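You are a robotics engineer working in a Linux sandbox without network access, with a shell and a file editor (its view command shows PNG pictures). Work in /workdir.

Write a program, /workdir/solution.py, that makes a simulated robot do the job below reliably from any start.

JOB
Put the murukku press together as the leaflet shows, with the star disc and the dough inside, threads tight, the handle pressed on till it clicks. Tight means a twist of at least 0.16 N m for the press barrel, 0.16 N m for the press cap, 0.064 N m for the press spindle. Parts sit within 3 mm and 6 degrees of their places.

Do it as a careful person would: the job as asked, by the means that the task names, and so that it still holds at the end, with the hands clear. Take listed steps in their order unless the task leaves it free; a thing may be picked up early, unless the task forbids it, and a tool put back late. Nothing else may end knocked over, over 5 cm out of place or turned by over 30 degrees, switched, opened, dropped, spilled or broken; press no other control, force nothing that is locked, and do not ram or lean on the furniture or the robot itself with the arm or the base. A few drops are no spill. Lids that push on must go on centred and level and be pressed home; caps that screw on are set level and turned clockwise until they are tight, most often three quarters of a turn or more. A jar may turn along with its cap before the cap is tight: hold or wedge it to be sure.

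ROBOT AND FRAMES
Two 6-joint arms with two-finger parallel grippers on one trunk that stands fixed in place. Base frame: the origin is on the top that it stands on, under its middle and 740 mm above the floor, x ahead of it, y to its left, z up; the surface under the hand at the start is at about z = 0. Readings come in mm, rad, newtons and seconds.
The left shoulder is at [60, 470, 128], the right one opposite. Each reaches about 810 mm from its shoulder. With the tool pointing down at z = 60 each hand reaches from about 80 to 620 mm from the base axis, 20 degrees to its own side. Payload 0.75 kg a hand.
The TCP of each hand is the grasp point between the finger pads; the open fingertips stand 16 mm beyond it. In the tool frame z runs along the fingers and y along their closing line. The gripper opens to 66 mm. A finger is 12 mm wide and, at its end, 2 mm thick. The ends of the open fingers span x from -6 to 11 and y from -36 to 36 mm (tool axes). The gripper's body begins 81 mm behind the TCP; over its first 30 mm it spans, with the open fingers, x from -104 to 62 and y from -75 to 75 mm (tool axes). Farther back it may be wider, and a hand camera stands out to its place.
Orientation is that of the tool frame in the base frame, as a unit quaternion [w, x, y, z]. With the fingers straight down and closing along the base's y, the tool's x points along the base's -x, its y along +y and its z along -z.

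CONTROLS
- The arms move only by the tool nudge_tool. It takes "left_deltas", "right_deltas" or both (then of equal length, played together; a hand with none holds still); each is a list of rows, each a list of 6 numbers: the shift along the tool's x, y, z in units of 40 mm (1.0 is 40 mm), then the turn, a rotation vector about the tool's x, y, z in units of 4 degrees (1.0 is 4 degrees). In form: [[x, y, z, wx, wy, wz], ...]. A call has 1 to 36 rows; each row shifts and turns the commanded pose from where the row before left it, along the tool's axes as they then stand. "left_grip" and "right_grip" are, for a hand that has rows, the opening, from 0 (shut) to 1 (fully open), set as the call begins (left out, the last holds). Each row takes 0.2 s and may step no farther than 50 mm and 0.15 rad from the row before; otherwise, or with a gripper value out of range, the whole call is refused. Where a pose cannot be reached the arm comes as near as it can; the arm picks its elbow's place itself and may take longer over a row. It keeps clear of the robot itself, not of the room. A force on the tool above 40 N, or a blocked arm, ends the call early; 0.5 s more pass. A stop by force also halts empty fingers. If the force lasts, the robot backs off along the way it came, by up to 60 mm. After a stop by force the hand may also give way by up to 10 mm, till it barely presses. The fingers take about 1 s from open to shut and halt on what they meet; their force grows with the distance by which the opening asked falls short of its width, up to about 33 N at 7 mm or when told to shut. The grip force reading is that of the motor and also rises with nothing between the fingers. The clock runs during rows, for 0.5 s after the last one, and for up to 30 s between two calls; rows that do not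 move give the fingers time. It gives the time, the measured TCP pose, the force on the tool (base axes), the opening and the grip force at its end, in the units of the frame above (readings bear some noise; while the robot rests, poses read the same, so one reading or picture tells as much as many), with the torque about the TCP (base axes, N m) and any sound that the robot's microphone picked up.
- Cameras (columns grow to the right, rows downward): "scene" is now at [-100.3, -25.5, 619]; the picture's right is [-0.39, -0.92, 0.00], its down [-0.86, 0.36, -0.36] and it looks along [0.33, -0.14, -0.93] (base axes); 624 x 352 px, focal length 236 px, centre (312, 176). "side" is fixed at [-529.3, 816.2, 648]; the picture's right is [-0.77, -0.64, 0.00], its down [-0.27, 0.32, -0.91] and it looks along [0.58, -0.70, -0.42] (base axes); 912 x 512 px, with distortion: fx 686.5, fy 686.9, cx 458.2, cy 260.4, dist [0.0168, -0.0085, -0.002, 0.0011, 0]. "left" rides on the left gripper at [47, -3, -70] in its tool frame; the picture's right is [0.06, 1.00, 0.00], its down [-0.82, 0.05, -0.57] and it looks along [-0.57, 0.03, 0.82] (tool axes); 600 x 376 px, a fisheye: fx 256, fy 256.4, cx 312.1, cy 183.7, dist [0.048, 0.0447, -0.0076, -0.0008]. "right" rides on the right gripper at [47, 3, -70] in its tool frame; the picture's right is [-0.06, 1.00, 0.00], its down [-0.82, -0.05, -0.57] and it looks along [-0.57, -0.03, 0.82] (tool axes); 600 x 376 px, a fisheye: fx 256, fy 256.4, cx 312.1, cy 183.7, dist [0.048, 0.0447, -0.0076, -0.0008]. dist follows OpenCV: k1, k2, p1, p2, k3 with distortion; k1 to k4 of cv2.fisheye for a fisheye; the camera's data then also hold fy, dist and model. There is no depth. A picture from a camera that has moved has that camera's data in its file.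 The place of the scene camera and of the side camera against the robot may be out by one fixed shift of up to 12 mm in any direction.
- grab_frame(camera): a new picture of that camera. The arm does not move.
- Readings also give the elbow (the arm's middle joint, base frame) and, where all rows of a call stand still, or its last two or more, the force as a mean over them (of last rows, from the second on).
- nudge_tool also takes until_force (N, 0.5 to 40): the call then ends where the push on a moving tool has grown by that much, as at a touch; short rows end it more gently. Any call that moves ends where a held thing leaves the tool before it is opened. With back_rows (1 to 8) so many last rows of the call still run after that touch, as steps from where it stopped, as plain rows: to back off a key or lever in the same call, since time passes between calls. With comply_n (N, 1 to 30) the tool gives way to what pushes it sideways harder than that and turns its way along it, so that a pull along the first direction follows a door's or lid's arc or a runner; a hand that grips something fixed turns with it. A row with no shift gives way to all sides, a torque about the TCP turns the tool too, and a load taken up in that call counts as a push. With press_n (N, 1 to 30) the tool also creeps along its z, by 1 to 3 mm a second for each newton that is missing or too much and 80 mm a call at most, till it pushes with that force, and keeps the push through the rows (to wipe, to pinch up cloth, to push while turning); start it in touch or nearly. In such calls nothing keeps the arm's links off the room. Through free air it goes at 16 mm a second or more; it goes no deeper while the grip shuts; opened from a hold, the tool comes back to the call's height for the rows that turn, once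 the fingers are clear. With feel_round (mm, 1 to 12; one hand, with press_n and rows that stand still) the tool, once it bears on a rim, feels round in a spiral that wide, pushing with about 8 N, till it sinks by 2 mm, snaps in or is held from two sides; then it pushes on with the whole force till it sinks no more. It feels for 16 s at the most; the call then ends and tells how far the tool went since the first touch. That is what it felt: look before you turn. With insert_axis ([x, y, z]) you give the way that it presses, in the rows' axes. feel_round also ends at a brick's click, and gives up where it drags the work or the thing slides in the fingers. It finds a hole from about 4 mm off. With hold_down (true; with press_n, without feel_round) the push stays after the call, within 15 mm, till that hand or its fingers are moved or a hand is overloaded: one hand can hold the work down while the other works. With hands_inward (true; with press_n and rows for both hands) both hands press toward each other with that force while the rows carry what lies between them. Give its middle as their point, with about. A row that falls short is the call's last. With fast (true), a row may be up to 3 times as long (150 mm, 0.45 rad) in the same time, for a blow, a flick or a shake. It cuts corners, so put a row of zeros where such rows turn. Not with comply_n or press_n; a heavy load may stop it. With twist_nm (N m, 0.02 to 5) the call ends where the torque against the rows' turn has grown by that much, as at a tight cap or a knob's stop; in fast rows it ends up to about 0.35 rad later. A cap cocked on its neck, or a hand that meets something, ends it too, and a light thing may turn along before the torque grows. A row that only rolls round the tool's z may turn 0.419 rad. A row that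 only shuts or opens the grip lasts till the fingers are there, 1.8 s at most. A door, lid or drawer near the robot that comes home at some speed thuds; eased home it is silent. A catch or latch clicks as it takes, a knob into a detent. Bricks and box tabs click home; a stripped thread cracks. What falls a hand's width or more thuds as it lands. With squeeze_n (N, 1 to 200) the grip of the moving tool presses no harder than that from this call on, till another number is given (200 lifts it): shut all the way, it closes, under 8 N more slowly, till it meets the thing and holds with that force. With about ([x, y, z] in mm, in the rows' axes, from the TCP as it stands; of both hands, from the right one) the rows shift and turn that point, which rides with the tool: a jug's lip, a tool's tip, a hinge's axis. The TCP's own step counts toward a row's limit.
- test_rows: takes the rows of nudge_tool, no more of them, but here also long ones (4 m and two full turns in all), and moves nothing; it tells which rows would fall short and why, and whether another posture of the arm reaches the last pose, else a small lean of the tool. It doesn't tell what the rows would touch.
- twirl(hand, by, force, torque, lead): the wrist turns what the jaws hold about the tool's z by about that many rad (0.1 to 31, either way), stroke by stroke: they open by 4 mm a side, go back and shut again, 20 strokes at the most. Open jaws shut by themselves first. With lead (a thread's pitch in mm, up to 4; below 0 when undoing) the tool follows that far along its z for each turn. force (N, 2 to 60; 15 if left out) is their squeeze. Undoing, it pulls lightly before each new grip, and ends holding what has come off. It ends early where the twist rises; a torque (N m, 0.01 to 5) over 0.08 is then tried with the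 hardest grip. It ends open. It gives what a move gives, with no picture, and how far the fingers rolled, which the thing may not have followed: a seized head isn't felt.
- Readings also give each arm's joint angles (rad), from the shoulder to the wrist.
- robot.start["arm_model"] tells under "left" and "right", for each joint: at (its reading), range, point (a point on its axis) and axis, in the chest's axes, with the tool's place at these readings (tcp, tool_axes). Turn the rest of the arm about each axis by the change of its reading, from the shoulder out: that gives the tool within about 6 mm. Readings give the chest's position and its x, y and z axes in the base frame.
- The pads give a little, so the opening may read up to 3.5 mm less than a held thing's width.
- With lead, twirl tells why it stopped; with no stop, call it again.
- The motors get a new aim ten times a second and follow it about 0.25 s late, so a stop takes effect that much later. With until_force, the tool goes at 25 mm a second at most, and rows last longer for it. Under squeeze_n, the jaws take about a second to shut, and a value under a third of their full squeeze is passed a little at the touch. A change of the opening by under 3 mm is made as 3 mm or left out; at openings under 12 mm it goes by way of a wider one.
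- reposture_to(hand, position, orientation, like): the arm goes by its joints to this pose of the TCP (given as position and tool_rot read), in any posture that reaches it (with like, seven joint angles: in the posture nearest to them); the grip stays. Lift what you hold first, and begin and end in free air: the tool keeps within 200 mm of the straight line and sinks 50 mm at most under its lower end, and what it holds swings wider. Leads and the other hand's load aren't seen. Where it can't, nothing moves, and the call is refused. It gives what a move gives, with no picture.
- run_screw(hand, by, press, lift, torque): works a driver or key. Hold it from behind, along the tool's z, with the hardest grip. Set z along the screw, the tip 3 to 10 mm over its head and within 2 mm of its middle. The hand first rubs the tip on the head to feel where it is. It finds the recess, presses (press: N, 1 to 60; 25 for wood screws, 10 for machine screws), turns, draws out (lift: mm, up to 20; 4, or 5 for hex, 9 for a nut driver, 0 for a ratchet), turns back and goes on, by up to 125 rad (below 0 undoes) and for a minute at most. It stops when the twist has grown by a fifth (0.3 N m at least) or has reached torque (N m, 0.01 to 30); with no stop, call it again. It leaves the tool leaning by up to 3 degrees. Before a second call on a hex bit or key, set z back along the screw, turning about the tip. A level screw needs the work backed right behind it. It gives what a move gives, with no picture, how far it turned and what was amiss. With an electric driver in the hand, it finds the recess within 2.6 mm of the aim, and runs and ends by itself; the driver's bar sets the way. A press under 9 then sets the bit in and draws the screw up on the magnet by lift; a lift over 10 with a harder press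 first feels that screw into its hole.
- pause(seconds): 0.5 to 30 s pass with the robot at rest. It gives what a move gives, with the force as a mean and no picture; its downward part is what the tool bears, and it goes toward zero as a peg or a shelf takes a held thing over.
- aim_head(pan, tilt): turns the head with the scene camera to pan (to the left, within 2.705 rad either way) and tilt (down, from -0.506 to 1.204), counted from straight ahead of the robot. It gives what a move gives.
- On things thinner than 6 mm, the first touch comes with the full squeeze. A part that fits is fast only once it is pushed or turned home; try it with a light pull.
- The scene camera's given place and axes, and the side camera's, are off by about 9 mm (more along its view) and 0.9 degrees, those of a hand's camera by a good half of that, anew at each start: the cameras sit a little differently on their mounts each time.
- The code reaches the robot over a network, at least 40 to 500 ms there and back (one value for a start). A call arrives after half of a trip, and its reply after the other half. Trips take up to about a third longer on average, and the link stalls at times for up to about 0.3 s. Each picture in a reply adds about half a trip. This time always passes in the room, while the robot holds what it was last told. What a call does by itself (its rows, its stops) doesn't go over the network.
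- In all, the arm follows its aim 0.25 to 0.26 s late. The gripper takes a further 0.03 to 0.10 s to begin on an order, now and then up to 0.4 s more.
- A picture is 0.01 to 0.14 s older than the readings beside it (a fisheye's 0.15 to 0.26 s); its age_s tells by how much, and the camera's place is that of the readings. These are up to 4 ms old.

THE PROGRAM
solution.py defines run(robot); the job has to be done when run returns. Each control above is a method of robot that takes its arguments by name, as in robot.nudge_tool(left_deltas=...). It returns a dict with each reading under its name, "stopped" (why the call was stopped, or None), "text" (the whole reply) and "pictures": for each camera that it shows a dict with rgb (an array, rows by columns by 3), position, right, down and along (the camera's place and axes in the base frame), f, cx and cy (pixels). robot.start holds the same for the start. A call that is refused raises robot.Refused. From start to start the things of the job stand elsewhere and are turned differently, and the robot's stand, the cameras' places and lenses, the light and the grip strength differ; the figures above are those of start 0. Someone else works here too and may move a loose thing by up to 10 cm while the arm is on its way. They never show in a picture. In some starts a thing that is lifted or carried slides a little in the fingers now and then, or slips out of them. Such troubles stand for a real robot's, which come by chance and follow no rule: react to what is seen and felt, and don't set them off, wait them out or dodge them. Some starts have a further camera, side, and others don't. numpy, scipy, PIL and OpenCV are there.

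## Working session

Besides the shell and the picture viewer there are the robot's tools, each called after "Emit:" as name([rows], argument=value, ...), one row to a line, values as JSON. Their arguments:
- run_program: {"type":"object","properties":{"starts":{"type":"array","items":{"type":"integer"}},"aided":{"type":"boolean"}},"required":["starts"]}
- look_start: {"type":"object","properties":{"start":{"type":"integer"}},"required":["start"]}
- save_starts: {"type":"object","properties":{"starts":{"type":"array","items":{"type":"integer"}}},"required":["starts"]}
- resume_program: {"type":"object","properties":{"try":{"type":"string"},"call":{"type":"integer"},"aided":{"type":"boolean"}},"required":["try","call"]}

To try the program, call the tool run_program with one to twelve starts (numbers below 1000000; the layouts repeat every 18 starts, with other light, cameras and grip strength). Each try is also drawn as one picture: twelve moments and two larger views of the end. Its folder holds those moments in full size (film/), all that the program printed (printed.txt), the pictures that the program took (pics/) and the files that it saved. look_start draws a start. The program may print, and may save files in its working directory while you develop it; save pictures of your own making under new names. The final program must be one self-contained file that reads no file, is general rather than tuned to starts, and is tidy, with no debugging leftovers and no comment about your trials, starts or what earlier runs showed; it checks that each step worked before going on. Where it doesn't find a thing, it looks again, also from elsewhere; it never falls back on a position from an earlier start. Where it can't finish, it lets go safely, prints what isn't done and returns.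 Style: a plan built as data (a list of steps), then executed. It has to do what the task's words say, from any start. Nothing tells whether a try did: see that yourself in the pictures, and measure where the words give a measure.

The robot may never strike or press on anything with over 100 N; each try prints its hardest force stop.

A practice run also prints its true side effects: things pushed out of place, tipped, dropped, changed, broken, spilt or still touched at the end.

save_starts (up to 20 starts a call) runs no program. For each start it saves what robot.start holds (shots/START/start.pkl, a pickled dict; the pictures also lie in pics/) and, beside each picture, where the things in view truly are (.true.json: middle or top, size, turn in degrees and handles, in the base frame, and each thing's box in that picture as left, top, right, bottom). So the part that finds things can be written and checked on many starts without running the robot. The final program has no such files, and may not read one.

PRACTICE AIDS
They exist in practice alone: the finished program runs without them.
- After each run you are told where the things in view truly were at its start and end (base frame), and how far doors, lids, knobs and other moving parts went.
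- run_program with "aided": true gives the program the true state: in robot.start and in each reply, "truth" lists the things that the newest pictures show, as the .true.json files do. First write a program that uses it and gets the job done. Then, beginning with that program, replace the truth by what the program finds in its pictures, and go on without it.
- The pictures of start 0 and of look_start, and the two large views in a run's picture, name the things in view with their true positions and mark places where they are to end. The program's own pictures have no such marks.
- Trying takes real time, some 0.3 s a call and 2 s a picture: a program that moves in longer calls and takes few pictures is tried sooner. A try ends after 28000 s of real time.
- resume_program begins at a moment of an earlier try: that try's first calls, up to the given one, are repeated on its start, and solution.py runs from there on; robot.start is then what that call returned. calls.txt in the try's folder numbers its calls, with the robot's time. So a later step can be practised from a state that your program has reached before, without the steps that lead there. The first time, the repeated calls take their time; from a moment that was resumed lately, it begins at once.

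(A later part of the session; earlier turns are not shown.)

```bash
cd /workdir && ls && wc -l src/*.py dev/*.py && cat src/10_head.py src/20_picture.py
```

```text
build.py
dev
mont.py
pics
runs
sheet.py
shots
solution.py
src
src_v1
start0
v
   167 src/10_head.py
   150 src/20_picture.py
   203 src/30_shapes.py
   208 src/40_belief.py
   287 src/50_world.py
   260 src/60_arm.py
   594 src/70_job.py
    32 dev/base0.py
     7 dev/c_barrel.py
     9 dev/c_dough.py
    10 dev/c_handle.py
    15 dev/c_handle0.py
     6 dev/c_spindle.py
    39 dev/calib.py
    29 dev/colours.py
    59 dev/e1.py
    27 dev/e2.py
    26 dev/e3.py
    67 dev/e4.py
    17 dev/e5.py
    12 dev/e6.py
    18 dev/e7.py
    71 dev/eng.py
    19 dev/errmodel.py
    21 dev/fing.py
    52 dev/fing2.py
    35 dev/fric.py
   103 dev/hook.py
    17 dev/joints.py
    25 dev/kin0.py
    41 dev/lib.py
    11 dev/mkworlds.py
   103 dev/posefit.py
    27 dev/prof.py
    25 dev/r1.py
    59 dev/r2.py
   110 dev/r3.py
    77 dev/shapeba.py
    26 dev/stiff.py
     9 dev/sub.py
     5 dev/t1.py
    30 dev/t2.py
     7 dev/t3.py
     9 dev/t4.py
    15 dev/t_disc.py
     4 dev/t_lay.py
    10 dev/t_reach.py
    19 dev/t_replay.py
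     5 dev/t_room.py
    34 dev/t_wedge.py
    29 dev/vis0.py
  3240 total
"""Assemble the murukku press: ring, star disc, barrel, dough, piston, cap, spindle, handle.

The joint readings are some degrees off, so one filter estimates the arms' errors, the cameras'
mounts and the poses of all things from the outlines that the pictures show. The job itself is
the list PLAN at the end of this file. Units are mm, rad and N; z points up.
"""
import contextlib
import functools
import itertools
import typing

import cv2
import numpy as np
from scipy.linalg import block_diag
from scipy.spatial.transform import Rotation

DEG = np.pi / 180
EX, EY, EZ = np.eye(3)
SIDE = {"left": 1, "right": -1}


class Failed(Exception):
    """A step did not work out."""


# ---------------------------------------------------------------------------------------------
# Geometry
# ---------------------------------------------------------------------------------------------

def rot(vector):
    return cv2.Rodrigues(np.array(vector, float).reshape(3, 1))[0]


def rotvec(matrix):
    return Rotation.from_matrix(matrix).as_rotvec()


def norm(v):
    return np.linalg.norm(v, axis=-1)


def unit(v):
    return v / (norm(v)[..., None] + 1e-12)


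def wrap(angle, period=2 * np.pi):
    return (angle + period / 2) % period - period / 2


def heading(angle):
    return np.array([np.cos(angle), np.sin(angle), 0.0])


def ramp(x, zero, one):
    return np.clip((x - zero) / (one - zero), 0, 1)


def twists(point, axes=np.eye(3)):
    """Twists (velocity at the origin, turn) of shifts along axes and turns about them at point."""
    return np.block([[axes, np.cross(point, axes.T).T], [np.zeros((3, 3)), axes]])


class Pose:
    def __init__(self, p=(0, 0, 0), R=np.eye(3)):
        self.p, self.R = np.array(p, float), R

    def __matmul__(self, other):
        if isinstance(other, Pose):
            return Pose(self.p + self.R @ other.p, self.R @ other.R)
        return np.asarray(other) @ self.R.T + self.p

    def local(self, points):
        return (points - self.p) @ self.R

    def inv(self):
        return Pose(-self.p @ self.R, self.R.T)

    def shifted(self, shift):
        return Pose(self.p + shift, self.R)

    def raised(self, dz):
        return self.shifted(dz * EZ)

    def moved(self, step):
        return Pose(self.p + step[:3], rot(step[3:]) @ self.R)

    def step_to(self, other):
        return np.r_[other.p - self.p, rotvec(other.R @ self.R.T)]

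    @property
    def yaw(self):
        return np.arctan2(-self.R[0, 1], self.R[1, 1])

    @property
    def tilt(self):
        return np.arccos(np.clip(self.R[2, 2], -1, 1))


def lattice(xs, ys, zs):
    return np.stack(np.meshgrid(xs, ys, zs, indexing="ij"), -1).reshape(-1, 3).astype(float)


def circle(radius, z, count=20):
    angle = (np.arange(count) + 0.3) * 2 * np.pi / count
    return np.c_[radius * np.cos(angle), radius * np.sin(angle), np.full(count, z)]


def spaced(low, high, pitch):
    return np.linspace(low, high, int(np.ceil((high - low) / pitch)) + 1)


def upright(p, yaw=0.0):
    return Pose(p, rot(yaw * EZ))


def hand_at(p, yaw, pitch=0.0):
    """Tool pose with the fingers down, its camera facing yaw, then pitched up toward yaw."""
    return Pose(p, rot(yaw * EZ) @ rot(-pitch * EY) @ np.diag([-1.0, 1.0, -1.0]))


class Tube:
    """Solid of revolution about the z axis of frame."""

    def __init__(self, inner, outer, low, high, frame=Pose()):
        self.inner, self.outer, self.low, self.high, self.frame = inner, outer, low, high, frame

    def cuts(self, a, b, skin=0.3):
        """Which of the segments a-b pass through the solid."""
        a = self.frame.local(a)
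        d = self.frame.local(b) - a
        dz = np.where(abs(d[:, 2]) < 1e-9, 1e-9, d[:, 2])
        ends = (self.low + skin - a[:, 2]) / dz, (self.high - skin - a[:, 2]) / dz
        t0, t1 = np.maximum(np.minimum(*ends), 0), np.minimum(np.maximum(*ends), 1)
        near = np.clip(-(a[:, :2] * d[:, :2]).sum(1) / ((d[:, :2] ** 2).sum(1) + 1e-9), t0, t1)
        r0, r1, least = (norm(a[:, :2] + d[:, :2] * t[:, None]) for t in (t0, t1, near))
        in_wall = np.maximum(r0, r1) > self.inner + skin if self.inner else True
        return (t1 > t0) & (least < self.outer - skin) & in_wall

    def distance(self, points):
        p = self.frame.local(points)
        out = np.c_[norm(p[:, :2]) - self.outer, np.maximum(self.low - p[:, 2], p[:, 2] - self.high)]
        return norm(np.maximum(out, 0)) + np.minimum(out.max(1), 0)

    def surface(self):
        count = max(6, int(self.outer / 2))
        return self.frame @ np.vstack([circle(self.outer, z, count) for z in spaced(self.low, self.high, 16)])


class Box:
    def __init__(self, low, high, frame=Pose()):
        self.low, self.high, self.frame = np.array(low, float), np.array(high, float), frame

    def cuts(self, a, b, skin=0.3):
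        a = self.frame.local(a)
        d = self.frame.local(b) - a
        d = np.where(abs(d) < 1e-9, 1e-9, d)
        ends = (self.low + skin - a) / d, (self.high - skin - a) / d
        return np.minimum(np.maximum(*ends).min(1), 1) > np.maximum(np.minimum(*ends).max(1), 0)

    def distance(self, points):
        p = self.frame.local(points)
        out = np.maximum(self.low - p, p - self.high)
        return norm(np.maximum(out, 0)) + np.minimum(out.max(1), 0)

    def surface(self):
        points = lattice(*[spaced(low, high, 18) for low, high in zip(self.low, self.high)])
        return self.frame @ points[((points == self.low) | (points == self.high)).any(1)]
# ---------------------------------------------------------------------------------------------
# Pictures
# ---------------------------------------------------------------------------------------------

def band(x, a, b, c, d):
    return ramp(x, a, b) * ramp(x, d, c)


# How well a pixel fits a material, from log(R/G), log(B/G) and log(G), each less the table's.
MATERIALS = {
    "table": lambda a, b, g: band(a, -0.2, -0.1, 0.1, 0.2) * ramp(b, -0.22, -0.1) * ramp(g, -1.0, -0.6),
    "brass": lambda a, b, g: band(a, 0.05, 0.15, 0.68, 0.82) * ramp(b, -0.5, -0.72),
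    "yellow": lambda a, b, g: band(a, 0.05, 0.15, 0.65, 0.78) * ramp(b, -0.65, -0.85),
    "red": lambda a, b, g: ramp(a, 0.6, 0.85) * ramp(b, -0.62, -0.45),
    "orange": lambda a, b, g: band(a, 0.5, 0.65, 1.0, 1.15) * ramp(b, -0.4, -0.55),
    "brown": lambda a, b, g: band(a, 0.5, 0.62, 1.05, 1.25) * ramp(g, 0.1, -0.15) * ramp(b, -0.9, -0.7),
    "wood": lambda a, b, g: band(a, 0.25, 0.35, 0.58, 0.7) * band(b, -0.9, -0.75, -0.4, -0.28),
    "dough": lambda a, b, g: band(a, 0.1, 0.2, 0.43, 0.53) * band(b, -0.8, -0.66, -0.42, -0.3),
    "grey": lambda a, b, g: (band(a, 0.06, 0.15, 0.32, 0.42) * band(b, -0.48, -0.36, -0.12, -0.04)
                             * ramp(g, -0.6, -0.25)),
    "white": lambda a, b, g: band(a, 0.06, 0.15, 0.34, 0.42) * ramp(b, -0.45, -0.36) * ramp(g, 0.2, 0.4),
    "dark": lambda a, b, g: ramp(g, -0.3, -0.8) * ramp(a, 0.5, 0.35),
    "lit": lambda a, b, g: ramp(g, -0.75, -0.35),
    "bright": lambda a, b, g: ramp(g, -0.1, 0.3),
    "cool": lambda a, b, g: ramp(b, -0.5, -0.35) * ramp(a, 0.5, 0.38),
}


class Picture:
    """One camera frame: its lens, its colours and its edges. Points are in the camera's axes."""

    def __init__(self, camera, data, table_colour=None):
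        self.camera, self.rgb = camera, data["rgb"]
        self.height, self.width = self.rgb.shape[:2]
        self.lens = np.array(data["dist"]) if data.get("model") == "fisheye" else None
        self.focal = np.array([data["f"], data.get("fy", data["f"])])
        self.centre = np.array([data["cx"], data["cy"]])
        axes = np.stack([data["right"], data["down"], data["along"]], 1)
        self.given = Pose(data["position"], Rotation.from_matrix(axes).as_matrix())
        image = self.rgb.astype(np.float32)
        r, g, b = np.moveaxis(cv2.GaussianBlur(image, (0, 0), 0.7), 2, 0)
        self.tones = np.dstack([(r + g + b) / 3, r - b, g - (r + b) / 2])
        colour = np.dstack([np.log((r + 4) / (g + 4)), np.log((b + 4) / (g + 4)), np.log(g + 4)])
        self.table_colour = self._table_colour(colour, table_colour)
        self.colour = colour - self.table_colour
        self.maps = {}
        self.usable = np.zeros((self.height, self.width), np.uint8)
        self.usable[3:-3, 3:-3] = 1
        if self.lens is not None:
            rows, columns = np.indices(self.usable.shape)
            self.usable[np.hypot(columns - self.centre[0], rows - self.centre[1]) > 285] = 0

    @staticmethod
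    def _table_colour(colour, earlier):
        """The table top is the bluest large surface; it serves as the white balance."""
        pixels = colour[::3, ::3].reshape(-1, 3)
        pixels = pixels[pixels[:, 2] > 3.8]
        blueness = pixels[:, 1] - pixels[:, 0]
        level = np.percentile(blueness, 95) if len(pixels) else 0
        if level < 0.12:
            return np.float32([-0.19, 0.15, 4.6]) if earlier is None else earlier
        return np.median(pixels[abs(blueness - level + 0.03) < 0.08], axis=0)

    def material(self, name):
        if name not in self.maps:
            channels = np.moveaxis(self.colour, 2, 0)
            fits = [MATERIALS[m](*channels) for m in name.split("|")]
            self.maps[name] = np.max(fits, axis=0).astype(np.float32)
        return self.maps[name]

    def over_table(self, pixels):
        top = cv2.morphologyEx((self.material("table") > 0.7).astype(np.uint8), cv2.MORPH_OPEN, np.ones((7, 7)))
        if top.any():
            cv2.fillConvexPoly(top, cv2.convexHull(cv2.findNonZero(top)), 1)
        return self.sample(top & self.usable, pixels, cv2.INTER_NEAREST) > 0

    def grain(self, blur):
        """The direction of the edges, as cosine and sine of twice the normal's angle."""
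        if blur not in self.maps:
            dy, dx = np.gradient(self.tones, axis=(0, 1))
            grain = np.dstack([(dx * dx - dy * dy).sum(2), (2 * dx * dy).sum(2)])
            grain = cv2.GaussianBlur(grain / (norm(grain)[..., None] + 25), (0, 0), blur)
            self.maps[blur] = grain * max(1, blur / 2)
        return self.maps[blur]

    def _bend(self, angle):
        k, square = self.lens, angle * angle
        return angle * (1 + square * (k[0] + square * (k[1] + square * (k[2] + square * k[3]))))

    def project(self, X):
        if self.lens is None:
            scale = 1 / np.maximum(X[..., 2], 1e-3)
        else:
            off = np.hypot(X[..., 0], X[..., 1]) + 1e-9
            angle = np.arctan2(off, X[..., 2])
            scale = (self._bend(np.minimum(angle, 1.4)) + np.maximum(angle - 1.4, 0)) / off
        return self.centre + self.focal * X[..., :2] * scale[..., None]

    def ray(self, pixels):
        x = (np.asarray(pixels, float) - self.centre) / self.focal
        if self.lens is None:
            return unit(np.concatenate([x, np.ones_like(x[..., :1])], -1))
        angles = np.linspace(0, 1.4, 400)
        angle = np.interp(norm(x), self._bend(angles), angles)[..., None]
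        return np.concatenate([unit(x) * np.sin(angle), np.cos(angle)], -1)

    @staticmethod
    def sample(image, pixels, how=cv2.INTER_LINEAR):
        count = pixels.size // 2
        sheet = np.zeros((count // 256 + 1, 256, 2), np.float32)
        sheet.reshape(-1, 2)[:count] = np.clip(pixels, -9, 9999).reshape(-1, 2)
        values = cv2.remap(image, sheet, None, how).reshape(-1, *image.shape[2:])
        return values[:count].reshape(pixels.shape[:-1] + image.shape[2:])

    def shows(self, pixels):
        return self.sample(self.usable, pixels, cv2.INTER_NEAREST) > 0

    def blank(self, outline):
        """Leave out what lies within a closed outline."""
        mask = np.zeros_like(self.usable)
        cv2.fillPoly(mask, [np.round(np.clip(self.project(outline), -3000, 3000)).astype(np.int32)], 1)
        self.usable[cv2.dilate(mask, np.ones((7, 7), np.uint8)) > 0] = 0

    def across(self, X, T):
        """Pixels of the points X, and the tangents T and outward normals as they show there."""
        at = self.project(X)
        along = unit(self.project(X + 0.05 * T) - at)
        return at, along, np.stack([-along[..., 1], along[..., 0]], -1)

    def edges(self, X, T, reach):
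        """Seek an edge across each outline point; give its plane through the lens and a weight."""
        at, along, out = self.across(X, T)
        steps = np.arange(-reach - 1, reach + 1.01, 0.5)
        grid = (at[:, None, None] + out[:, None, None] * steps[:, None, None]
                + along[:, None, None] * np.array([[-1.0], [0.0], [1.0]]))
        tones = self.sample(self.tones, grid).mean(2)
        slope, steps = norm(tones[:, 2:] - tones[:, :-2]), steps[1:-1]
        middle = slope[:, 1:-1]
        peaks = (middle >= slope[:, 2:]) & (middle > slope[:, :-2])
        merit = peaks * np.sqrt(middle) * np.exp(-(steps[1:-1] / reach) ** 2)
        i, k = np.arange(len(X)), merit.argmax(1) + 1
        before, top, after = slope[i, k - 1], slope[i, k], slope[i, k + 1]
        offset = steps[k] + np.clip(0.25 * (before - after) / np.minimum(before - 2 * top + after, -1e-6),
                                    -0.5, 0.5)
        edge = at + out * offset[:, None]
        ray = self.ray(edge)
        planes = unit(np.cross(ray, self.ray(edge + 0.5 * along)))
        return planes, ramp(top, 2, 9) * (merit.max(1) > 0)
```

```bash
cd /workdir && cat src/30_shapes.py src/40_belief.py
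```

```text
# ---------------------------------------------------------------------------------------------
# The things: origin at the middle of the underside, z along the axis
# ---------------------------------------------------------------------------------------------

def rim(radius, z, hole=False, frame=Pose()):
    """A circular edge. Outlines give points and tangents that have the material on their left."""
    def outline(eye, spacing):
        points = circle(radius, z, int(np.clip(2 * np.pi * radius / spacing, 10, 80)))
        tangents = unit(np.cross(EZ, points)) * np.sign(frame.local(eye)[2] - z) * (-1 if hole else 1)
        return frame @ points, tangents @ frame.R.T
    return outline


def wall(radius, low, high, frame=Pose(), flare=0.0):
    """The two side lines of a cylinder as the eye sees them; flare widens it toward its high end."""
    def outline(eye, spacing):
        eye = frame.local(eye)
        away, abreast = np.hypot(*eye[:2]), radius + flare * (eye[2] - low) / (high - low)
        if away < 1.25 * abs(abreast):
            return np.zeros((0, 3)), np.zeros((0, 3))
        seen = (high - low) * away / norm(eye - (low + high) / 2 * EZ)
        count = int(np.clip(seen / spacing, 1, 25))
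        shares = (np.arange(count)[:, None] + 0.5) / count
        points, tangents = [], []
        for side in (1, -1):
            out = heading(np.arctan2(eye[1], eye[0]) + side * np.arccos(abreast / away))
            along = flare * out + (high - low) * EZ
            points.append(radius * out + low * EZ + shares * along)
            tangents.append(np.tile(side * unit(along), (count, 1)))
        return frame @ np.vstack(points), np.vstack(tangents) @ frame.R.T
    return outline


def line(a, b):
    a, b = np.array(a, float), np.array(b, float)

    def outline(eye, spacing):
        count = int(np.clip(norm(b - a) / spacing / 1.3, 2, 25))
        return a + np.outer((np.arange(count) + 0.5) / count, b - a), np.tile(unit(b - a), (count, 1))
    return outline


def chain(*corners):
    return [line(a, b) for a, b in zip(corners, corners[1:])]


def half_turned(corners):
    return [(-x, -y, z) for x, y, z in corners]


class Shape:
    """Solids hide and obstruct, outlines are fitted to edges, patches are matched by colour.

    Patches off the solids tell what lies round the thing where it first stands.
    """

    def __init__(self, height, solids, outlines=(), patches=(), period=None):
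        self.height, self.solids, self.outlines, self.period = height, solids, outlines, period
        self.patches = [(material, np.vstack(points)) for material, *points in patches]
        self.own = [patch for patch in self.patches if self.distance(patch[1]).mean() < 1.5]

    def cuts(self, a, b, skin=0.3):
        return np.any([solid.cuts(a, b, skin) for solid in self.solids], axis=0)

    def distance(self, points):
        return np.min([solid.distance(points) for solid in self.solids], axis=0)

    def surface(self):
        return np.vstack([solid.surface() for solid in self.solids])

    def bounds(self):
        return self.surface.min(0) - 4, self.surface.max(0) + 4

    def gap(self, points, far=40):
        """Least distance of the points from the shape, up to far."""
        near = points[((points > self.bounds[0] - far) & (points < self.bounds[1] + far)).all(1)]
        return self.distance(near).min(initial=far) if len(near) else far


def board(length, extras=()):
    x, y = length / 2, 40
    corners = [(x, y), (-x, y), (-x, -y), (x, -y), (x, y)]
    along = np.linspace(8 - x, x - 8, 9)
    return Shape(
        10, [Box((-x, -y, 0), (x, y, 10)), *extras],
        [edge for z in (0, 10) for edge in chain(*[c + (z,) for c in corners])],
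        [("wood", lattice(along, [-33, 33], [10])),
         ("wood", lattice([6 - x, x - 6], [-30, -22, 22, 30], [10])),
         ("table", lattice(along, [-50, 50], [3])),
         ("table", lattice([-x - 10, x + 10], [-25, 0, 25], [3]))], period=np.pi)


def disc(material, behind):
    return Shape(3, [Tube(0, 24.5, 0, 3)], [rim(24.5, 3), rim(24.5, 0)],
                 [(material, circle(14, 3, 10), circle(20.5, 3)), (behind, circle(30, 1))])


WING_TOP = [(33, -4, 15), (54, -4, 24), (62, -4, 20), (62, 4, 20), (54, 4, 24), (33, 4, 15)]
WING_SLOPE = Pose((54, 0, 24), rot(-23.2 * DEG * EY))
BAR = [Pose((0, 0, 23.4), rot(turn * DEG * EY)) for turn in (90, -90)]
LEAFLET_FACE = Pose((0, 0, 0), rot(31 * DEG * EY))
OFF_BRASS = "table|wood|grey|dark"

SHAPES = {
    "ring": Shape(
        15,
        [Tube(25.4, 30, 0, 12), Tube(28, 30, 12, 15), Tube(17.5, 30, 0, 4)]
        + [solid for turn in (Pose(), upright((0, 0, 0), np.pi)) for solid in (
            Box((30, -4, 0), (62, 4, 14), turn), Box((-25, -4, -10), (0, 4, 0), turn @ WING_SLOPE),
            Box((48, -4, 0), (62, 4, 20), turn))],
        [rim(30, 15), rim(30, 0), rim(17.5, 4, hole=True), wall(30, 1, 14),
         *chain(*WING_TOP), *chain(*half_turned(WING_TOP))],
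        [("brass", circle(21, 4.4, 12), circle(28.8, 15.4), circle(30.4, 8)),
         ("brass", [(s * x, 0, z) for s in (1, -1) for x, z in ((38, 18), (45, 21), (52, 24), (57, 23))]),
         ("table|brass", circle(9, 2, 8)),
         ("table", lattice([-48, 48], [-16, 16], [8]), lattice([-16, 0, 16], [-39, 39], [6]))], period=np.pi),
    "disc": disc("yellow", OFF_BRASS),
    "barrel": Shape(
        105, [Tube(23.2, 25, 0, 91), Tube(23.2, 24.3, 91, 105)],
        [rim(23.2, 105.2, hole=True), rim(24.3, 105.3), wall(25.1, 10, 88), rim(25, 0)],
        [("dark", circle(8, 105, 8), circle(17, 105, 14)), ("lit", circle(24, 105.4, 24)),
         ("cool", circle(24, 105.4)), ("lit", circle(33, 105))]),
    "dough": Shape(
        70, [Tube(0, 18.7, 4, 66), Tube(0, 14.9, 0, 70)],
        [rim(18.7, 66), rim(14.9, 70.3), rim(18.7, 4), wall(18.8, 5, 64)],
        [("dough", circle(6, 70.4, 6), circle(12, 70.4, 12)), ("dough|wood", circle(19.1, 45), circle(19.1, 20)),
         ("bright", circle(9, 72, 10)), ("cool", circle(27, 66), circle(30, 6))]),
    "piston": Shape(
        31, [Tube(0, 21, 0, 18), Tube(0, 7, 18, 31)], [rim(21, 18), rim(21, 0), wall(21, 1, 17), rim(7, 31)],
        [("red", circle(11, 18.4, 8), circle(17, 18.4, 14)), ("cool", circle(27, 15))]),
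    "cap": Shape(
        26, [Tube(4.5, 28.5, 0, 15), Tube(4.5, 10, 15, 23), Tube(7, 10, 23, 26)],
        [rim(28.5, 15), rim(28.8, 0), wall(28.8, 1, 14), rim(10, 26), rim(7, 26, hole=True)],
        [("brass", circle(24, 15.4)), ("brass", circle(14, 15.4, 12)), ("table|dark", circle(36, 12))]),
    "spindle": Shape(
        101, [Tube(0, 4, 0, 97), Tube(0, 2.7, 97, 101), Tube(0, 10.8, 72.4, 87.2)],
        [rim(10.8, 87.2), rim(10.8, 72.4), wall(11, 73, 86), wall(4, 3, 70), wall(4.1, 88, 96), rim(2.7, 101)],
        [("grey", circle(6.5, 87.6, 8), circle(9, 87.6, 12)), ("table|wood|brass", circle(15.5, 84))]),
    "handle": Shape(
        32, [Tube(0, 8.8, 0, 16)] + [solid for half in BAR for solid in (
            Tube(0, 7.4, 0, 50, half), Tube(0, 8.4, 0, 6, half), Tube(0, 8.5, 42, 50, half), Tube(0, 6, 50, 55, half))],
        [rim(8.9, 0), wall(8.9, 1, 11)] + [outline for half in BAR for outline in (
            wall(8.9, 0, 20, half, -1.6), wall(7.3, 20, 50, half, 1.6), wall(8.9, 50, 55, half, -2.9),
            rim(6, 55, frame=half))],
        [("brown", lattice(np.linspace(-36, 36, 7), [-3, 3], [32.4])),
         ("brown", lattice([-50, -46, 46, 50], [-2, 2], [32.4])),
         ("table|wood|grey", lattice([-44, -28, 28, 44], [-15, 15], [24])),
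         ("table|wood|grey", lattice([-63, 63], [-3, 3], [24]))], period=np.pi),
    "saucer": Shape(12, [Tube(0, 40, 0, 5), Tube(55, 61.1, 10.5, 12)], [rim(61.1, 12)],
                    [("grey", circle(44, 9), circle(55, 12.4)), ("table", circle(69, 10))]),
    "disc holder": board(250),
    "spindle holder": board(220, [Tube(4.5, 14, 10, 38, Pose((-75, 0, 0)))]),
    "leaflet": Shape(
        0, [Box((0, -210, 0), (5, 210, 310), LEAFLET_FACE), Box((0, -210, 0), (190, 210, 4))], [],
        [("white", LEAFLET_FACE @ lattice([-1], np.linspace(-196, 196, 11), [14])),
         ("table", lattice([-14], np.linspace(-196, 196, 11), [0])),
         ("white", LEAFLET_FACE @ lattice([-1], [-196, 196], [14, 40, 70, 100])),
         ("table|dark", LEAFLET_FACE @ lattice([-1], [-228, 228], [10, 30, 55, 80]))], period=2 * np.pi),
}

# Corners of one finger at opening 0 (tool axes): tip, tip's far corner, far edge, outer edge.
TIP, FAR_TIP, FAR_EDGE, OUTER_EDGE = np.array(
    [(8.71, 0.42, 16.32), (-1.03, -0.13, 14.94), (-23.29, 6.1, -45.35), (16.5, 20.21, -25.38)])


def both_fingers(points, width):
    return [(points + width / 2 * EY) * (1, side, 1) for side in (1, -1)]


def open_fingers(width):
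    """The fingers as the camera on the same hand sees them."""
    corners = TIP + 0.7 * (OUTER_EDGE - TIP), TIP, FAR_TIP, FAR_TIP + 0.75 * (FAR_EDGE - FAR_TIP)
    one, other = both_fingers(np.array(corners), width)
    inside = np.vstack([np.linspace(TIP + (-4, 1, -6), FAR_EDGE + (4, 2, 12), 10),
                        np.linspace(TIP + (0, 1, -10), OUTER_EDGE + (-2, -5, 10), 8)])
    beside = np.vstack([np.linspace(FAR_TIP + (-3, -3, 0), FAR_EDGE + (0, -6, 15), 10),
                        np.linspace(TIP + (0, 3, 3), OUTER_EDGE + (-1, -2, 14), 8)])
    return Shape(0, [Box((0, 0, -90), (1, 1, -89))], chain(*one) + chain(*other[::-1]),
                 [("dark", *both_fingers(inside, width)), ("lit", *both_fingers(beside, width))])


def finger_outlines(width):
    corners = np.array([TIP, OUTER_EDGE + (1, -3, 3), (22, 50, -22), (22, 55, -60), (-30, 60, -66),
                        (-30, 7, -66), FAR_EDGE, FAR_TIP, TIP])
    return both_fingers(np.vstack([np.linspace(a, b, 10) for a, b in zip(corners, corners[1:])]), width)


@functools.lru_cache(maxsize=None)
def hand_shape(width):
    """The gripper in the tool's axes, with the camera block on its -x side."""
    def finger(x0, x1, y0, y1, z0, z1):
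        return [Box((x0, width / 2 + y0, z0), (x1, width / 2 + y1, z1)),
                Box((x0, -width / 2 - y1, z0), (x1, -width / 2 - y0, z1))]
    return Shape(0, finger(-5, 11, 0, 6, 2, 16) + finger(-10, 14, 0, 13, -12, 2) + finger(-16, 17, 0, 21, -27, -12)
                 + finger(-24, 20, 4, 32, -50, -27) + finger(-27, 20, 6, 42, -81, -50)
                 + [Box((-35, -75, -112), (25, 75, -81)), Box((-110, -22, -145), (-20, 22, -95)),
                    Box((25, -16, -100), (62, 16, -64)), Box((-32, -34, -235), (32, 34, -112))])


MAST = Shape(0, [Tube(0, 50, 0, 44), Tube(0, 38, 44, 105),
                 Box((-19, -19, -10), (19, 19, 520), Pose((-15, 0, 105), rot(-18.2 * DEG * EY)))])
# ---------------------------------------------------------------------------------------------
# Estimation
# ---------------------------------------------------------------------------------------------

def spread(across, height=None, tilt=0.0, yaw=None):
    """Standard deviations of a pose, from mm and degrees."""
    height, yaw = across if height is None else height, tilt if yaw is None else yaw
    return np.array([across, across, height, tilt * DEG, tilt * DEG, yaw * DEG])


class Belief:
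    """Mean and covariance of all that is estimated. It also serves as the frame of the table."""

    pose = Pose()

    def __init__(self):
        self.x, self.P = np.zeros(0), np.zeros((0, 0))

    def add(self, sigma):
        self.x = np.r_[self.x, np.zeros(len(sigma))]
        self.P = block_diag(self.P, np.diag(np.square(sigma)))
        return slice(len(self.x) - len(sigma), len(self.x))

    def jacobian(self):
        return np.zeros((6, len(self.x)))

    def update(self, evidence, prior=None):
        """Kalman step from a prior; each item is (Jacobian, information, gradient) at the present mean."""
        x, P = prior or (self.x, self.P)
        information, pull = np.zeros_like(P), np.zeros_like(x)
        for J, N, gradient in evidence:
            information += J.T @ N @ J
            pull += J.T @ (N @ J @ (self.x - x) - gradient)
        P = np.linalg.solve(np.eye(len(x)) + P @ information, P)
        self.x, self.P = x + P @ pull, (P + P.T) / 2


class Frame:
    """An estimated pose: a small correction of a base pose, in the axes of a parent frame."""

    def __init__(self, belief, base=None, sigma=np.zeros(6), parent=None):
        self.belief, self.block = belief, belief.add(sigma)
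        self.base, self.parent = base, parent or belief

    @property
    def own(self):
        return self.base.moved(self.belief.x[self.block])

    @property
    def pose(self):
        return self.parent.pose @ self.own

    def jacobian(self):
        J, parent = self.parent.jacobian(), self.parent.pose
        J[:, self.block] += twists(parent @ self.own.p, parent.R)
        return J

    def relative(self, other):
        """Jacobian of this frame's motion against another, in this frame's axes."""
        pose = self.pose
        return np.linalg.solve(twists(pose.p, pose.R), self.jacobian() - other.jacobian())

    def fade(self, keep, sigma):
        belief = self.belief
        belief.x[self.block] *= keep
        belief.P[self.block] *= keep
        belief.P[:, self.block] *= keep
        belief.P[self.block, self.block] += np.diag(np.square(sigma))

    def put(self, base, sigma, parent=None):
        self.base, self.parent = base, parent or self.belief
        self.fade(0, sigma)

    def loosen(self, sigma, about=(0, 0, 0)):
        """Add doubt in this frame's axes; the turns are about its point given by about."""
        own = self.own
        G = np.linalg.solve(twists(own.p), twists(own @ about, own.R))
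        self.belief.P[self.block, self.block] += G @ np.diag(np.square(sigma)) @ G.T

    def attach(self, parent):
        """Hang this frame on another one without changing what is known of it."""
        belief, pose = self.belief, self.pose
        F = np.eye(len(belief.x))
        F[self.block] = np.linalg.solve(twists(pose.p, parent.pose.R), self.jacobian() - parent.jacobian())
        belief.P = F @ belief.P @ F.T
        belief.x[self.block] = 0
        self.base, self.parent = parent.pose.inv() @ pose, parent

    def observe(self, other, pose, sigma):
        """Take in that this frame has the given pose in the other; sigma is in its own axes."""
        error = (other.pose @ pose).step_to(self.pose).reshape(2, 3) @ self.pose.R
        N = np.diag(1 / np.square(sigma))
        self.belief.update([(self.relative(other), N, N @ error.ravel())])


class Thing(Frame):
    def __init__(self, belief, name, shape):
        super().__init__(belief)
        self.name, self.shape = name, shape
        self.as_found = True    # what lies round it still looks as its shape tells
        self.enclosed = False   # shut away in the press
        self.missed = False     # the last picture of its place did not show it

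    @property
    def top(self):
        return self.pose @ (self.shape.height * EZ)


class Sight:
    """What one picture should show of one thing. Points are in the thing's axes."""

    def __init__(self, thing, picture, camera, blockers, pose=None):
        self.thing, self.picture, self.camera = thing, picture, camera
        shape, pose = thing.shape, pose or thing.pose
        self.view = camera.pose.inv() @ pose
        eye, middle = self.view.inv().p, shape.height / 2 * EZ
        self.pixel = norm(eye - middle) / picture.focal[0]
        outlines = [outline(eye, 3 * self.pixel) for outline in shape.outlines] + [(np.zeros((0, 3)),) * 2]
        X, T = (np.vstack(part) for part in zip(*outlines))
        patches = shape.patches if thing.as_found else shape.own
        points = np.vstack([X] + [p for _, p in patches])
        seen = picture.shows(picture.project(self.view @ points))
        if seen.any():
            seen &= ~shape.cuts(points, eye[None])
            for other, at in blockers:
                if other is not shape:
                    into = at.inv() @ pose
                    seen &= ~other.cuts(into @ points, (into @ eye)[None])
        seen_X, *seen_patches = np.split(seen, np.cumsum([len(X)] + [len(p) for _, p in patches])[:-1])
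        self.patches = [(m, p[s]) for (m, p), s in zip(patches, seen_patches) if s.sum() >= 3]
        self.coverage = np.concatenate(seen_patches[:max(len(shape.own), 1)]).mean()
        outward = unit(np.cross(X - eye, T)) * self.pixel
        free = [~shape.cuts(2 * (X + d * outward) - eye, eye[None], 0) for d in (0.8, 3, -3)]
        seen_X &= free[0] | ~(free[1] | free[2])
        self.X, self.T = X[seen_X], T[seen_X]
        self.fitting = 0.0

    @property
    def telling(self):
        return self.coverage > 0.25 and len(self.X) >= 10

    def _pixels(self, points, steps):
        turns = self.view.R @ Rotation.from_rotvec(steps[:, 3:]).as_matrix()
        return self.picture.project(points @ turns.transpose(0, 2, 1) + (self.view @ steps[:, :3])[:, None])

    def colour_match(self, steps):
        """From 0 to 1, for each of some steps away from the expected pose."""
        picture = self.picture
        shares = [picture.sample(picture.material(material), self._pixels(points, steps)).mean(1)
                  for material, points in self.patches] or [np.zeros(len(steps))]
        return np.exp(np.log(0.05 + 0.95 * np.array(shares)).mean(0))

    def edge_match(self, steps, blur=1):
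        if len(self.X) < 8:
            return np.zeros(len(steps))
        some = slice(None, None, 1 + len(self.X) // 70)
        x, y = self.picture.across(self.view @ self.X[some], self.T[some] @ self.view.R.T)[2].T
        grain = self.picture.sample(self.picture.grain(blur), self._pixels(self.X[some], steps))
        return np.clip(grain[..., 0] * (x * x - y * y) + grain[..., 1] * 2 * x * y, -0.2, 1).mean(1)

    def search(self, covariance):
        """The step within a covariance that matches best, by ever closer sampling, and its match."""
        random = np.random.default_rng(0)
        values, axes = np.linalg.eigh(covariance)
        root = (axes * np.sqrt(np.maximum(values, 0))).T
        probes = self.patches[0][1]
        width = norm(norm(self._pixels(probes, root) - self._pixels(probes, 0 * root)).mean(1))
        best, scale = np.zeros((1, 6)), 1.4
        while True:
            count = 900 if scale > 1 else 300
            draws = best[random.integers(len(best), size=count)] + scale * random.normal(size=(count, 6))
            draws = np.vstack([best, draws])
            blur = 1 if scale * width < 5 else 2 if scale * width < 12 else 4
            merit = (self.colour_match(draws @ root) + self.edge_match(draws @ root, blur)
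                     - 0.006 * (draws ** 2).sum(1))
            best = draws[np.argsort(-merit)[:12]]
            if scale * width < 1.2:
                step = best[:1] @ root
                return step[0], (self.colour_match(step) + self.edge_match(step))[0]
            scale *= 0.55

    def _evidence(self, X, planes, weights, soft=np.inf):
        view = self.camera.pose.inv() @ self.thing.pose
        points, normals = view @ X, planes @ view.R
        gain = self.picture.focal[0] / norm(points)
        miss = (planes * points).sum(1) * gain
        weights = weights / (1 + (miss / soft) ** 2) ** 2
        A = np.c_[normals * gain[:, None], np.cross(X, normals) * gain[:, None], np.ones(len(X))]
        N, gradient = A.T @ (A * weights[:, None]), A.T @ (miss * weights)
        # Flaws of the shape and the edges' bias limit what a single picture can tell.
        limit = np.eye(7) + N * np.r_[spread(0.15 * self.pixel + 0.05, tilt=0.3), 0.3] ** 2
        N, gradient = np.linalg.solve(limit, N), np.linalg.solve(limit, gradient)
        return (self.thing.relative(self.camera), N[:6, :6], gradient[:6]), miss

    def rough_evidence(self, step):
        """That the thing shows, within a few pixels, as it would after this step."""
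        X = np.vstack([self.X, self.patches[0][1]])
        X = X[np.linspace(0, len(X) - 1, 12).astype(int)]
        rays = self.view @ (Pose().moved(step) @ X)
        planes = np.vstack([unit(np.cross(rays, axis)) for axis in (EX, EY)])
        return self._evidence(np.vstack([X, X]), planes, np.full(len(planes), 1 / 9))[0]

    def edge_evidence(self, reach):
        self.view = self.camera.pose.inv() @ self.thing.pose
        planes, weights = self.picture.edges(self.view @ self.X, self.T @ self.view.R.T, reach)
        evidence, miss = self._evidence(self.X, planes, weights, soft=0.7 * reach)
        self.fitting = np.mean((abs(miss) < 1) * weights)
        return evidence
```

```bash
cd /workdir && cat src/50_world.py
```

```text
class Links:
    """The chain of one arm, with estimated errors of its joint readings and of its base."""

    JOINTS = [0, 1, 3, 4, 5, 6]

    def __init__(self, belief, model, chest):
        self.belief = belief
        self.block = belief.add(np.r_[np.array([1.5, 0.9, 0.9, 3, 2.2, 2.4]) * DEG, 6, 6, 6])
        self.zero, self.limits, points, axes = (np.array(model[key])[self.JOINTS]
                                                for key in ("at", "range", "point", "axis"))
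        self.points, self.axes = points + chest, unit(axes)
        self.tool = Pose(model["tcp"] + chest, Rotation.from_matrix(np.transpose(model["tool_axes"])).as_matrix())
        self.read = self.zero

    @property
    def offsets(self):
        return self.belief.x[self.block][:6]

    @property
    def shift(self):
        return self.belief.x[self.block][6:]

    def forward(self, angles):
        """The tool's pose, and a point on each joint's axis, and the axes, without any errors."""
        link, points, axes = Pose(), [], []
        for point, axis, angle in zip(self.points, self.axes, angles - self.zero):
            points.append(link @ point)
            axes.append(link.R @ axis)
            turn = rot(axis * angle)
            link = link @ Pose(point - turn @ point, turn)
        return link @ self.tool, np.array(points), np.array(axes)

    def rates(self, angles):
        tool, points, axes = self.forward(angles)
        return tool, np.vstack([np.cross(axes, tool.p - points).T, axes.T])

    def inverse(self, pose, angles):
        """Joint angles for a pose, near to the given ones; None if it is out of reach."""
        weights = np.repeat([1, 200], 3)
        for _ in range(40):
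            tool, J = self.rates(angles)
            J, miss = J * weights[:, None], tool.step_to(pose) * weights
            if norm(miss) < 0.003:
                return angles
            step = np.linalg.solve(J.T @ J + np.eye(6), J.T @ miss)
            angles = angles + step / max(1, abs(step).max() / 0.5)
        return None

    @property
    def pose(self):
        return self.forward(self.read + self.offsets)[0].shifted(self.shift)

    def jacobian(self):
        _, points, axes = self.forward(self.read + self.offsets)
        J = self.belief.jacobian()
        J[:, self.block] = np.c_[np.vstack([np.cross(points + self.shift, axes).T, axes.T]), np.eye(6, 3)]
        return J

    def body(self, angles):
        """Base, upper arm and forearm as solids in the base frame."""
        points = self.forward(angles)[1] + self.shift
        solids = [Tube(0, 105, 0, 25, Pose(points[0] * (1, 1, 0))), Tube(0, 70, 0, 150, Pose(points[0] * (1, 1, 0)))]
        for a, b in ((points[1], points[2]), (points[2], points[4])):
            turn = Rotation.align_vectors([b - a], [EZ])[0].as_matrix()
            solids.append(Tube(0, 40, -20, norm(b - a) + 20, Pose(a, turn)))
        return Shape(0, solids)


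class Hand(Frame):
    """The tool's true frame. Its own correction is the play that differs from pose to pose."""

    PLAY = spread(0.9, tilt=0.25)

    def __init__(self, belief, side, start):
        self.side = side
        self.links = Links(belief, start["arm_model"][side], np.array(start["chest position"]))
        super().__init__(belief, Pose(), self.PLAY, self.links)
        self.held, self.held_width = None, 0.0
        self.take_readings(start)
        mount = self.links.forward(self.links.read)[0].inv() @ Picture(side, start["pictures"][side]).given
        self.camera = Frame(belief, mount, spread(5, tilt=0.6), self)
        self.fingers = Thing(belief, "fingers", None)
        self.fingers.put(Pose(), spread(0.15), self)
        self.camera_checked = False

    @property
    def lost_hold(self):
        return self.held is not None and self.width < self.held_width - 5

    def take_readings(self, reply):
        links = self.links
        w, x, y, z = reply[self.side + "_tool_rot"]
        read = Pose(reply[self.side + "_position"], Rotation.from_quat([x, y, z, w]).as_matrix())
        angles = np.array(reply[self.side + "_joint angles"])[links.JOINTS]
        # The position is given more finely than the joint angles.
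        tool, J = links.rates(angles)
        weights = np.repeat([1 / 0.08, 1 / 0.0008], 3)
        J, miss = J * weights[:, None], tool.step_to(read) * weights
        angles = angles + np.linalg.solve(J.T @ J + np.eye(6) / 0.0004 ** 2, J.T @ miss)
        keep = np.exp(-max(norm(angles - links.read) - 0.003, 0) / 0.6)
        self.fade(keep, self.PLAY * np.sqrt(1 - keep ** 2))
        links.read, self.width = angles, reply[self.side + "_width"]


class World:
    """Where everything is, as far as the pictures tell."""

    MATCH, FITTING, DISCOVERY = 0.8, 0.35, 1.15
    STANDS_ON = {"disc": ("disc holder", 26), "handle": ("spindle holder", 12), "spindle": ("spindle holder", 12),
                 "dough": (None, 5)}

    def __init__(self, start):
        self.belief = Belief()
        self.hands = {side: Hand(self.belief, side, start) for side in SIDE}
        self.scene = Frame(self.belief, Picture("scene", start["pictures"]["scene"]).given, spread(12, tilt=0.9))
        self.things = {name: Thing(self.belief, name, shape) for name, shape in SHAPES.items()}
        self.table_colours = {}
        self.heard = ""

    def __getitem__(self, name):
        return self.things[name]

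    def known(self):
        return [thing for thing in self.things.values() if thing.base]

    def camera(self, picture):
        return self.scene if picture.camera == "scene" else self.hands[picture.camera].camera

    def blockers(self, picture, but=()):
        blockers = [(thing.shape, thing.pose) for thing in self.known() if thing not in but] + [(MAST, Pose())]
        for hand in self.hands.values():
            blockers.append((hand.links.body(hand.links.read + hand.links.offsets), Pose()))
            if hand.side != picture.camera:
                blockers.append((hand_shape(round(hand.width)), hand.pose))
        return blockers

    def group(self, thing):
        """A thing and all that has been put into it."""
        return [thing] + [other for other in self.known() if other.parent is thing]

    def standing(self, but=()):
        but = [*but, *(hand.held for hand in self.hands.values())]
        return [(MAST, Pose())] + [(thing.shape, thing.pose) for thing in self.known() if thing not in but]

    def obstacles(self, hand, but=()):
        """What a hand has to keep clear of."""
        other = self.hands["left" if hand.side == "right" else "right"]
        load = [(other.held.shape, other.held.pose)] if other.held and other.held not in but else []
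        return self.standing(but) + load + [
            (hand_shape(round(other.width)), other.pose),
            (other.links.body(other.links.read + other.links.offsets), Pose()),
            (Shape(0, hand.links.body(hand.links.read).solids[:2]), Pose())]

    def develop(self, camera, data):
        """Make a Picture; a hand's own fingers first tell how its camera sits, then are left out."""
        picture = Picture(camera, data, self.table_colours.get(camera))
        self.table_colours[camera] = picture.table_colour
        hand = self.hands.get(camera)
        if hand:
            if not hand.camera_checked and hand.width > 64 and not hand.held:
                hand.fingers.shape = open_fingers(hand.width)
                hand.camera_checked = bool(self.fit(picture, [hand.fingers], []))
            for outline in finger_outlines(hand.width + 2 * bool(hand.held)):
                picture.blank(hand.camera.own.local(outline))
        return picture

    def update(self, picture):
        """Take in a picture, and follow up what has slid or been moved. Gives the things that it confirms."""
        hand = self.hands.get(picture.camera)
        if hand and hand.held:
            self.allow_for_slide(picture, hand.held)
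        things = [thing for thing in self.known() if thing.shape.outlines and not thing.enclosed]
        seen = self.fit(picture, things, self.blockers(picture))
        moved = []
        for thing in things[::-1]:
            group = self.group(thing)
            if any(member in seen for member in group):
                thing.missed = False
            elif thing.parent is self.belief and thing.missed and self.seek_again(thing, picture):
                moved += [member for member in group if not member.enclosed]
        return seen + (self.fit(picture, moved, self.blockers(picture)) if moved else [])

    def allow_for_slide(self, picture, thing):
        """Loosen a held thing if it shows clearly better a little off its place in the fingers."""
        belief, camera = self.belief, self.camera(picture)
        sight = Sight(thing, picture, camera, self.blockers(picture))
        if sight.telling:
            J, tight = thing.relative(camera), belief.P.copy()
            thing.loosen(spread(2.5, 5, 3, 5 * bool(thing.shape.period)), about=thing.own.inv().p)
            near, far = (sight.search(J @ P @ J.T)[1] for P in (tight, belief.P))
            if far < near + 0.1:
                belief.P = tight

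    def fit(self, picture, things, blockers):
        """Correct the belief by the outlines of some things. Gives those that fit."""
        belief, camera = self.belief, self.camera(picture)
        prior = belief.x.copy(), belief.P.copy()
        sights = [Sight(thing, picture, camera, blockers) for thing in things]
        found = []
        for first in sorted(sights, key=lambda sight: -sight.coverage * len(sight.X)):
            thing = first.thing
            sight = Sight(thing, picture, camera, blockers) if first.telling else first
            if sight.telling:
                J = thing.relative(camera)
                step, match = sight.search(J @ belief.P @ J.T)
                if match > self.MATCH:
                    belief.update([sight.rough_evidence(step)])
                    found.append(thing)
                elif sight.coverage > 0.6:
                    thing.missed = True
        while True:
            sights = [Sight(thing, picture, camera, blockers) for thing in found]
            sights = [sight for sight in sights if len(sight.X) >= 10]
            for reach in (4, 3, 2, 2, 2):
                belief.update([sight.edge_evidence(reach) for sight in sights], prior)
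            found = [sight.thing for sight in sights if sight.fitting > self.FITTING]
            if len(found) == len(sights):
                break
        return found

    def best_place(self, thing, picture, height, centre, reach):
        """Where round a centre a thing best matches the picture, upright at a height: match and pose."""
        shape, camera, group = thing.shape, self.camera(picture), self.group(thing)
        eye, blockers = camera.pose, self.blockers(picture, but=group)
        pitch = 6 if norm(shape.patches[0][1]).max() > 80 else 3
        spots = lattice(*[np.arange(c - reach, c + reach, pitch) for c in centre[:2]], [height])
        spots = spots[(norm(spots[:, :2] - centre[:2]) < reach) & picture.over_table(picture.project(eye.local(spots)))]
        for other, at in blockers if height == 0 else ():
            spots = spots[other.distance(at.local(spots + 3 * EZ)) > -1]
        candidates = []
        for yaw in np.arange(-90, 90, 7.5) * DEG if shape.period else [0.0]:
            left, merit = spots, np.zeros(len(spots))
            for material, points in shape.patches if thing.as_found else shape.own:
                points = points[::1 + len(points) // 9] @ rot(yaw * EZ).T
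                pixels = picture.project(eye.local(left)[:, None] + points @ eye.R)
                merit = merit + np.log(0.1 + picture.sample(picture.material(material), pixels).mean(1))
                keep = np.argsort(-merit)[:max(300, (merit > merit.max(initial=-9) - 0.9).sum())]
                left, merit = left[keep], merit[keep]
            candidates += [(m, upright(p, yaw)) for m, p in zip(merit[:150], left)]
        tried, best = [], (0.0, None)
        for _, pose in sorted(candidates, key=lambda candidate: -candidate[0]):
            if len(tried) < 6 and all(norm(pose.p - other) > 20 for other in tried):
                tried.append(pose.p)
                contents = [(member.shape, pose @ member.own) for member in group[1:]]
                sight = Sight(thing, picture, camera, blockers + contents, pose)
                if sight.coverage > 0.3:
                    step, match = sight.search(np.diag(spread(5, 1, 0.3, 6 * bool(shape.period)) ** 2))
                    if match > best[0]:
                        pose = pose @ Pose().moved(step)
                        best = match, upright((*pose.p[:2], height), pose.yaw)
        return best

    def discover(self, thing, picture, heights, centre=(180, 0), reach=480):
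        """Seek a thing that stands upright at one of some heights. Tells if it was found."""
        match, pose = max((self.best_place(thing, picture, height, centre, reach) for height in heights),
                          key=lambda place: place[0])
        if match < (self.DISCOVERY if thing.shape.outlines else 0.5):
            return False
        camera = self.camera(picture)
        thing.put(pose, spread(40, 0.3 if len(heights) == 1 else 4, 0.2, 10 * bool(thing.shape.period)))
        thing.observe(camera, camera.pose.inv() @ pose, spread(4, 50, 30, 3))
        for member in self.group(thing):
            member.missed = False
        return True

    def seek_again(self, thing, picture, reach=130):
        """Seek a thing round the place where it was last."""
        stand = self.STANDS_ON.get(thing.name, (None, 0))[1]
        if thing.name == "spindle" and picture.camera == "scene":
            return False
        return self.discover(thing, picture, {0, stand}, thing.pose.p, reach)

    def take_stock(self, picture):
        """Seek all things that have not been found yet."""
        for name in ("leaflet", "disc holder", "spindle holder", "ring", "cap", "piston", "barrel", "dough",
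                     "saucer", "disc", "handle"):
            support, height = self.STANDS_ON.get(name, (None, 0))
            if self[name].base is None and (support is None or self[support].base):
                near = dict(centre=self[support].pose.p, reach=110) if support else {}
                self.discover(self[name], picture, [height], **near)
        holder, handle, spindle = self["spindle holder"], self["handle"], self["spindle"]
        if spindle.base is None and handle.base:
            # The spindle is too thin to be found from afar; its socket lies opposite the handle.
            if holder.pose.local(handle.pose.p)[0] < 0:
                holder.base = holder.base @ upright((0, 0, 0), np.pi)
            spindle.put(Pose((-75, 0, 12)), spread(1.5, 0.5, 0.7, 0), holder)
            spindle.attach(self.belief)
```

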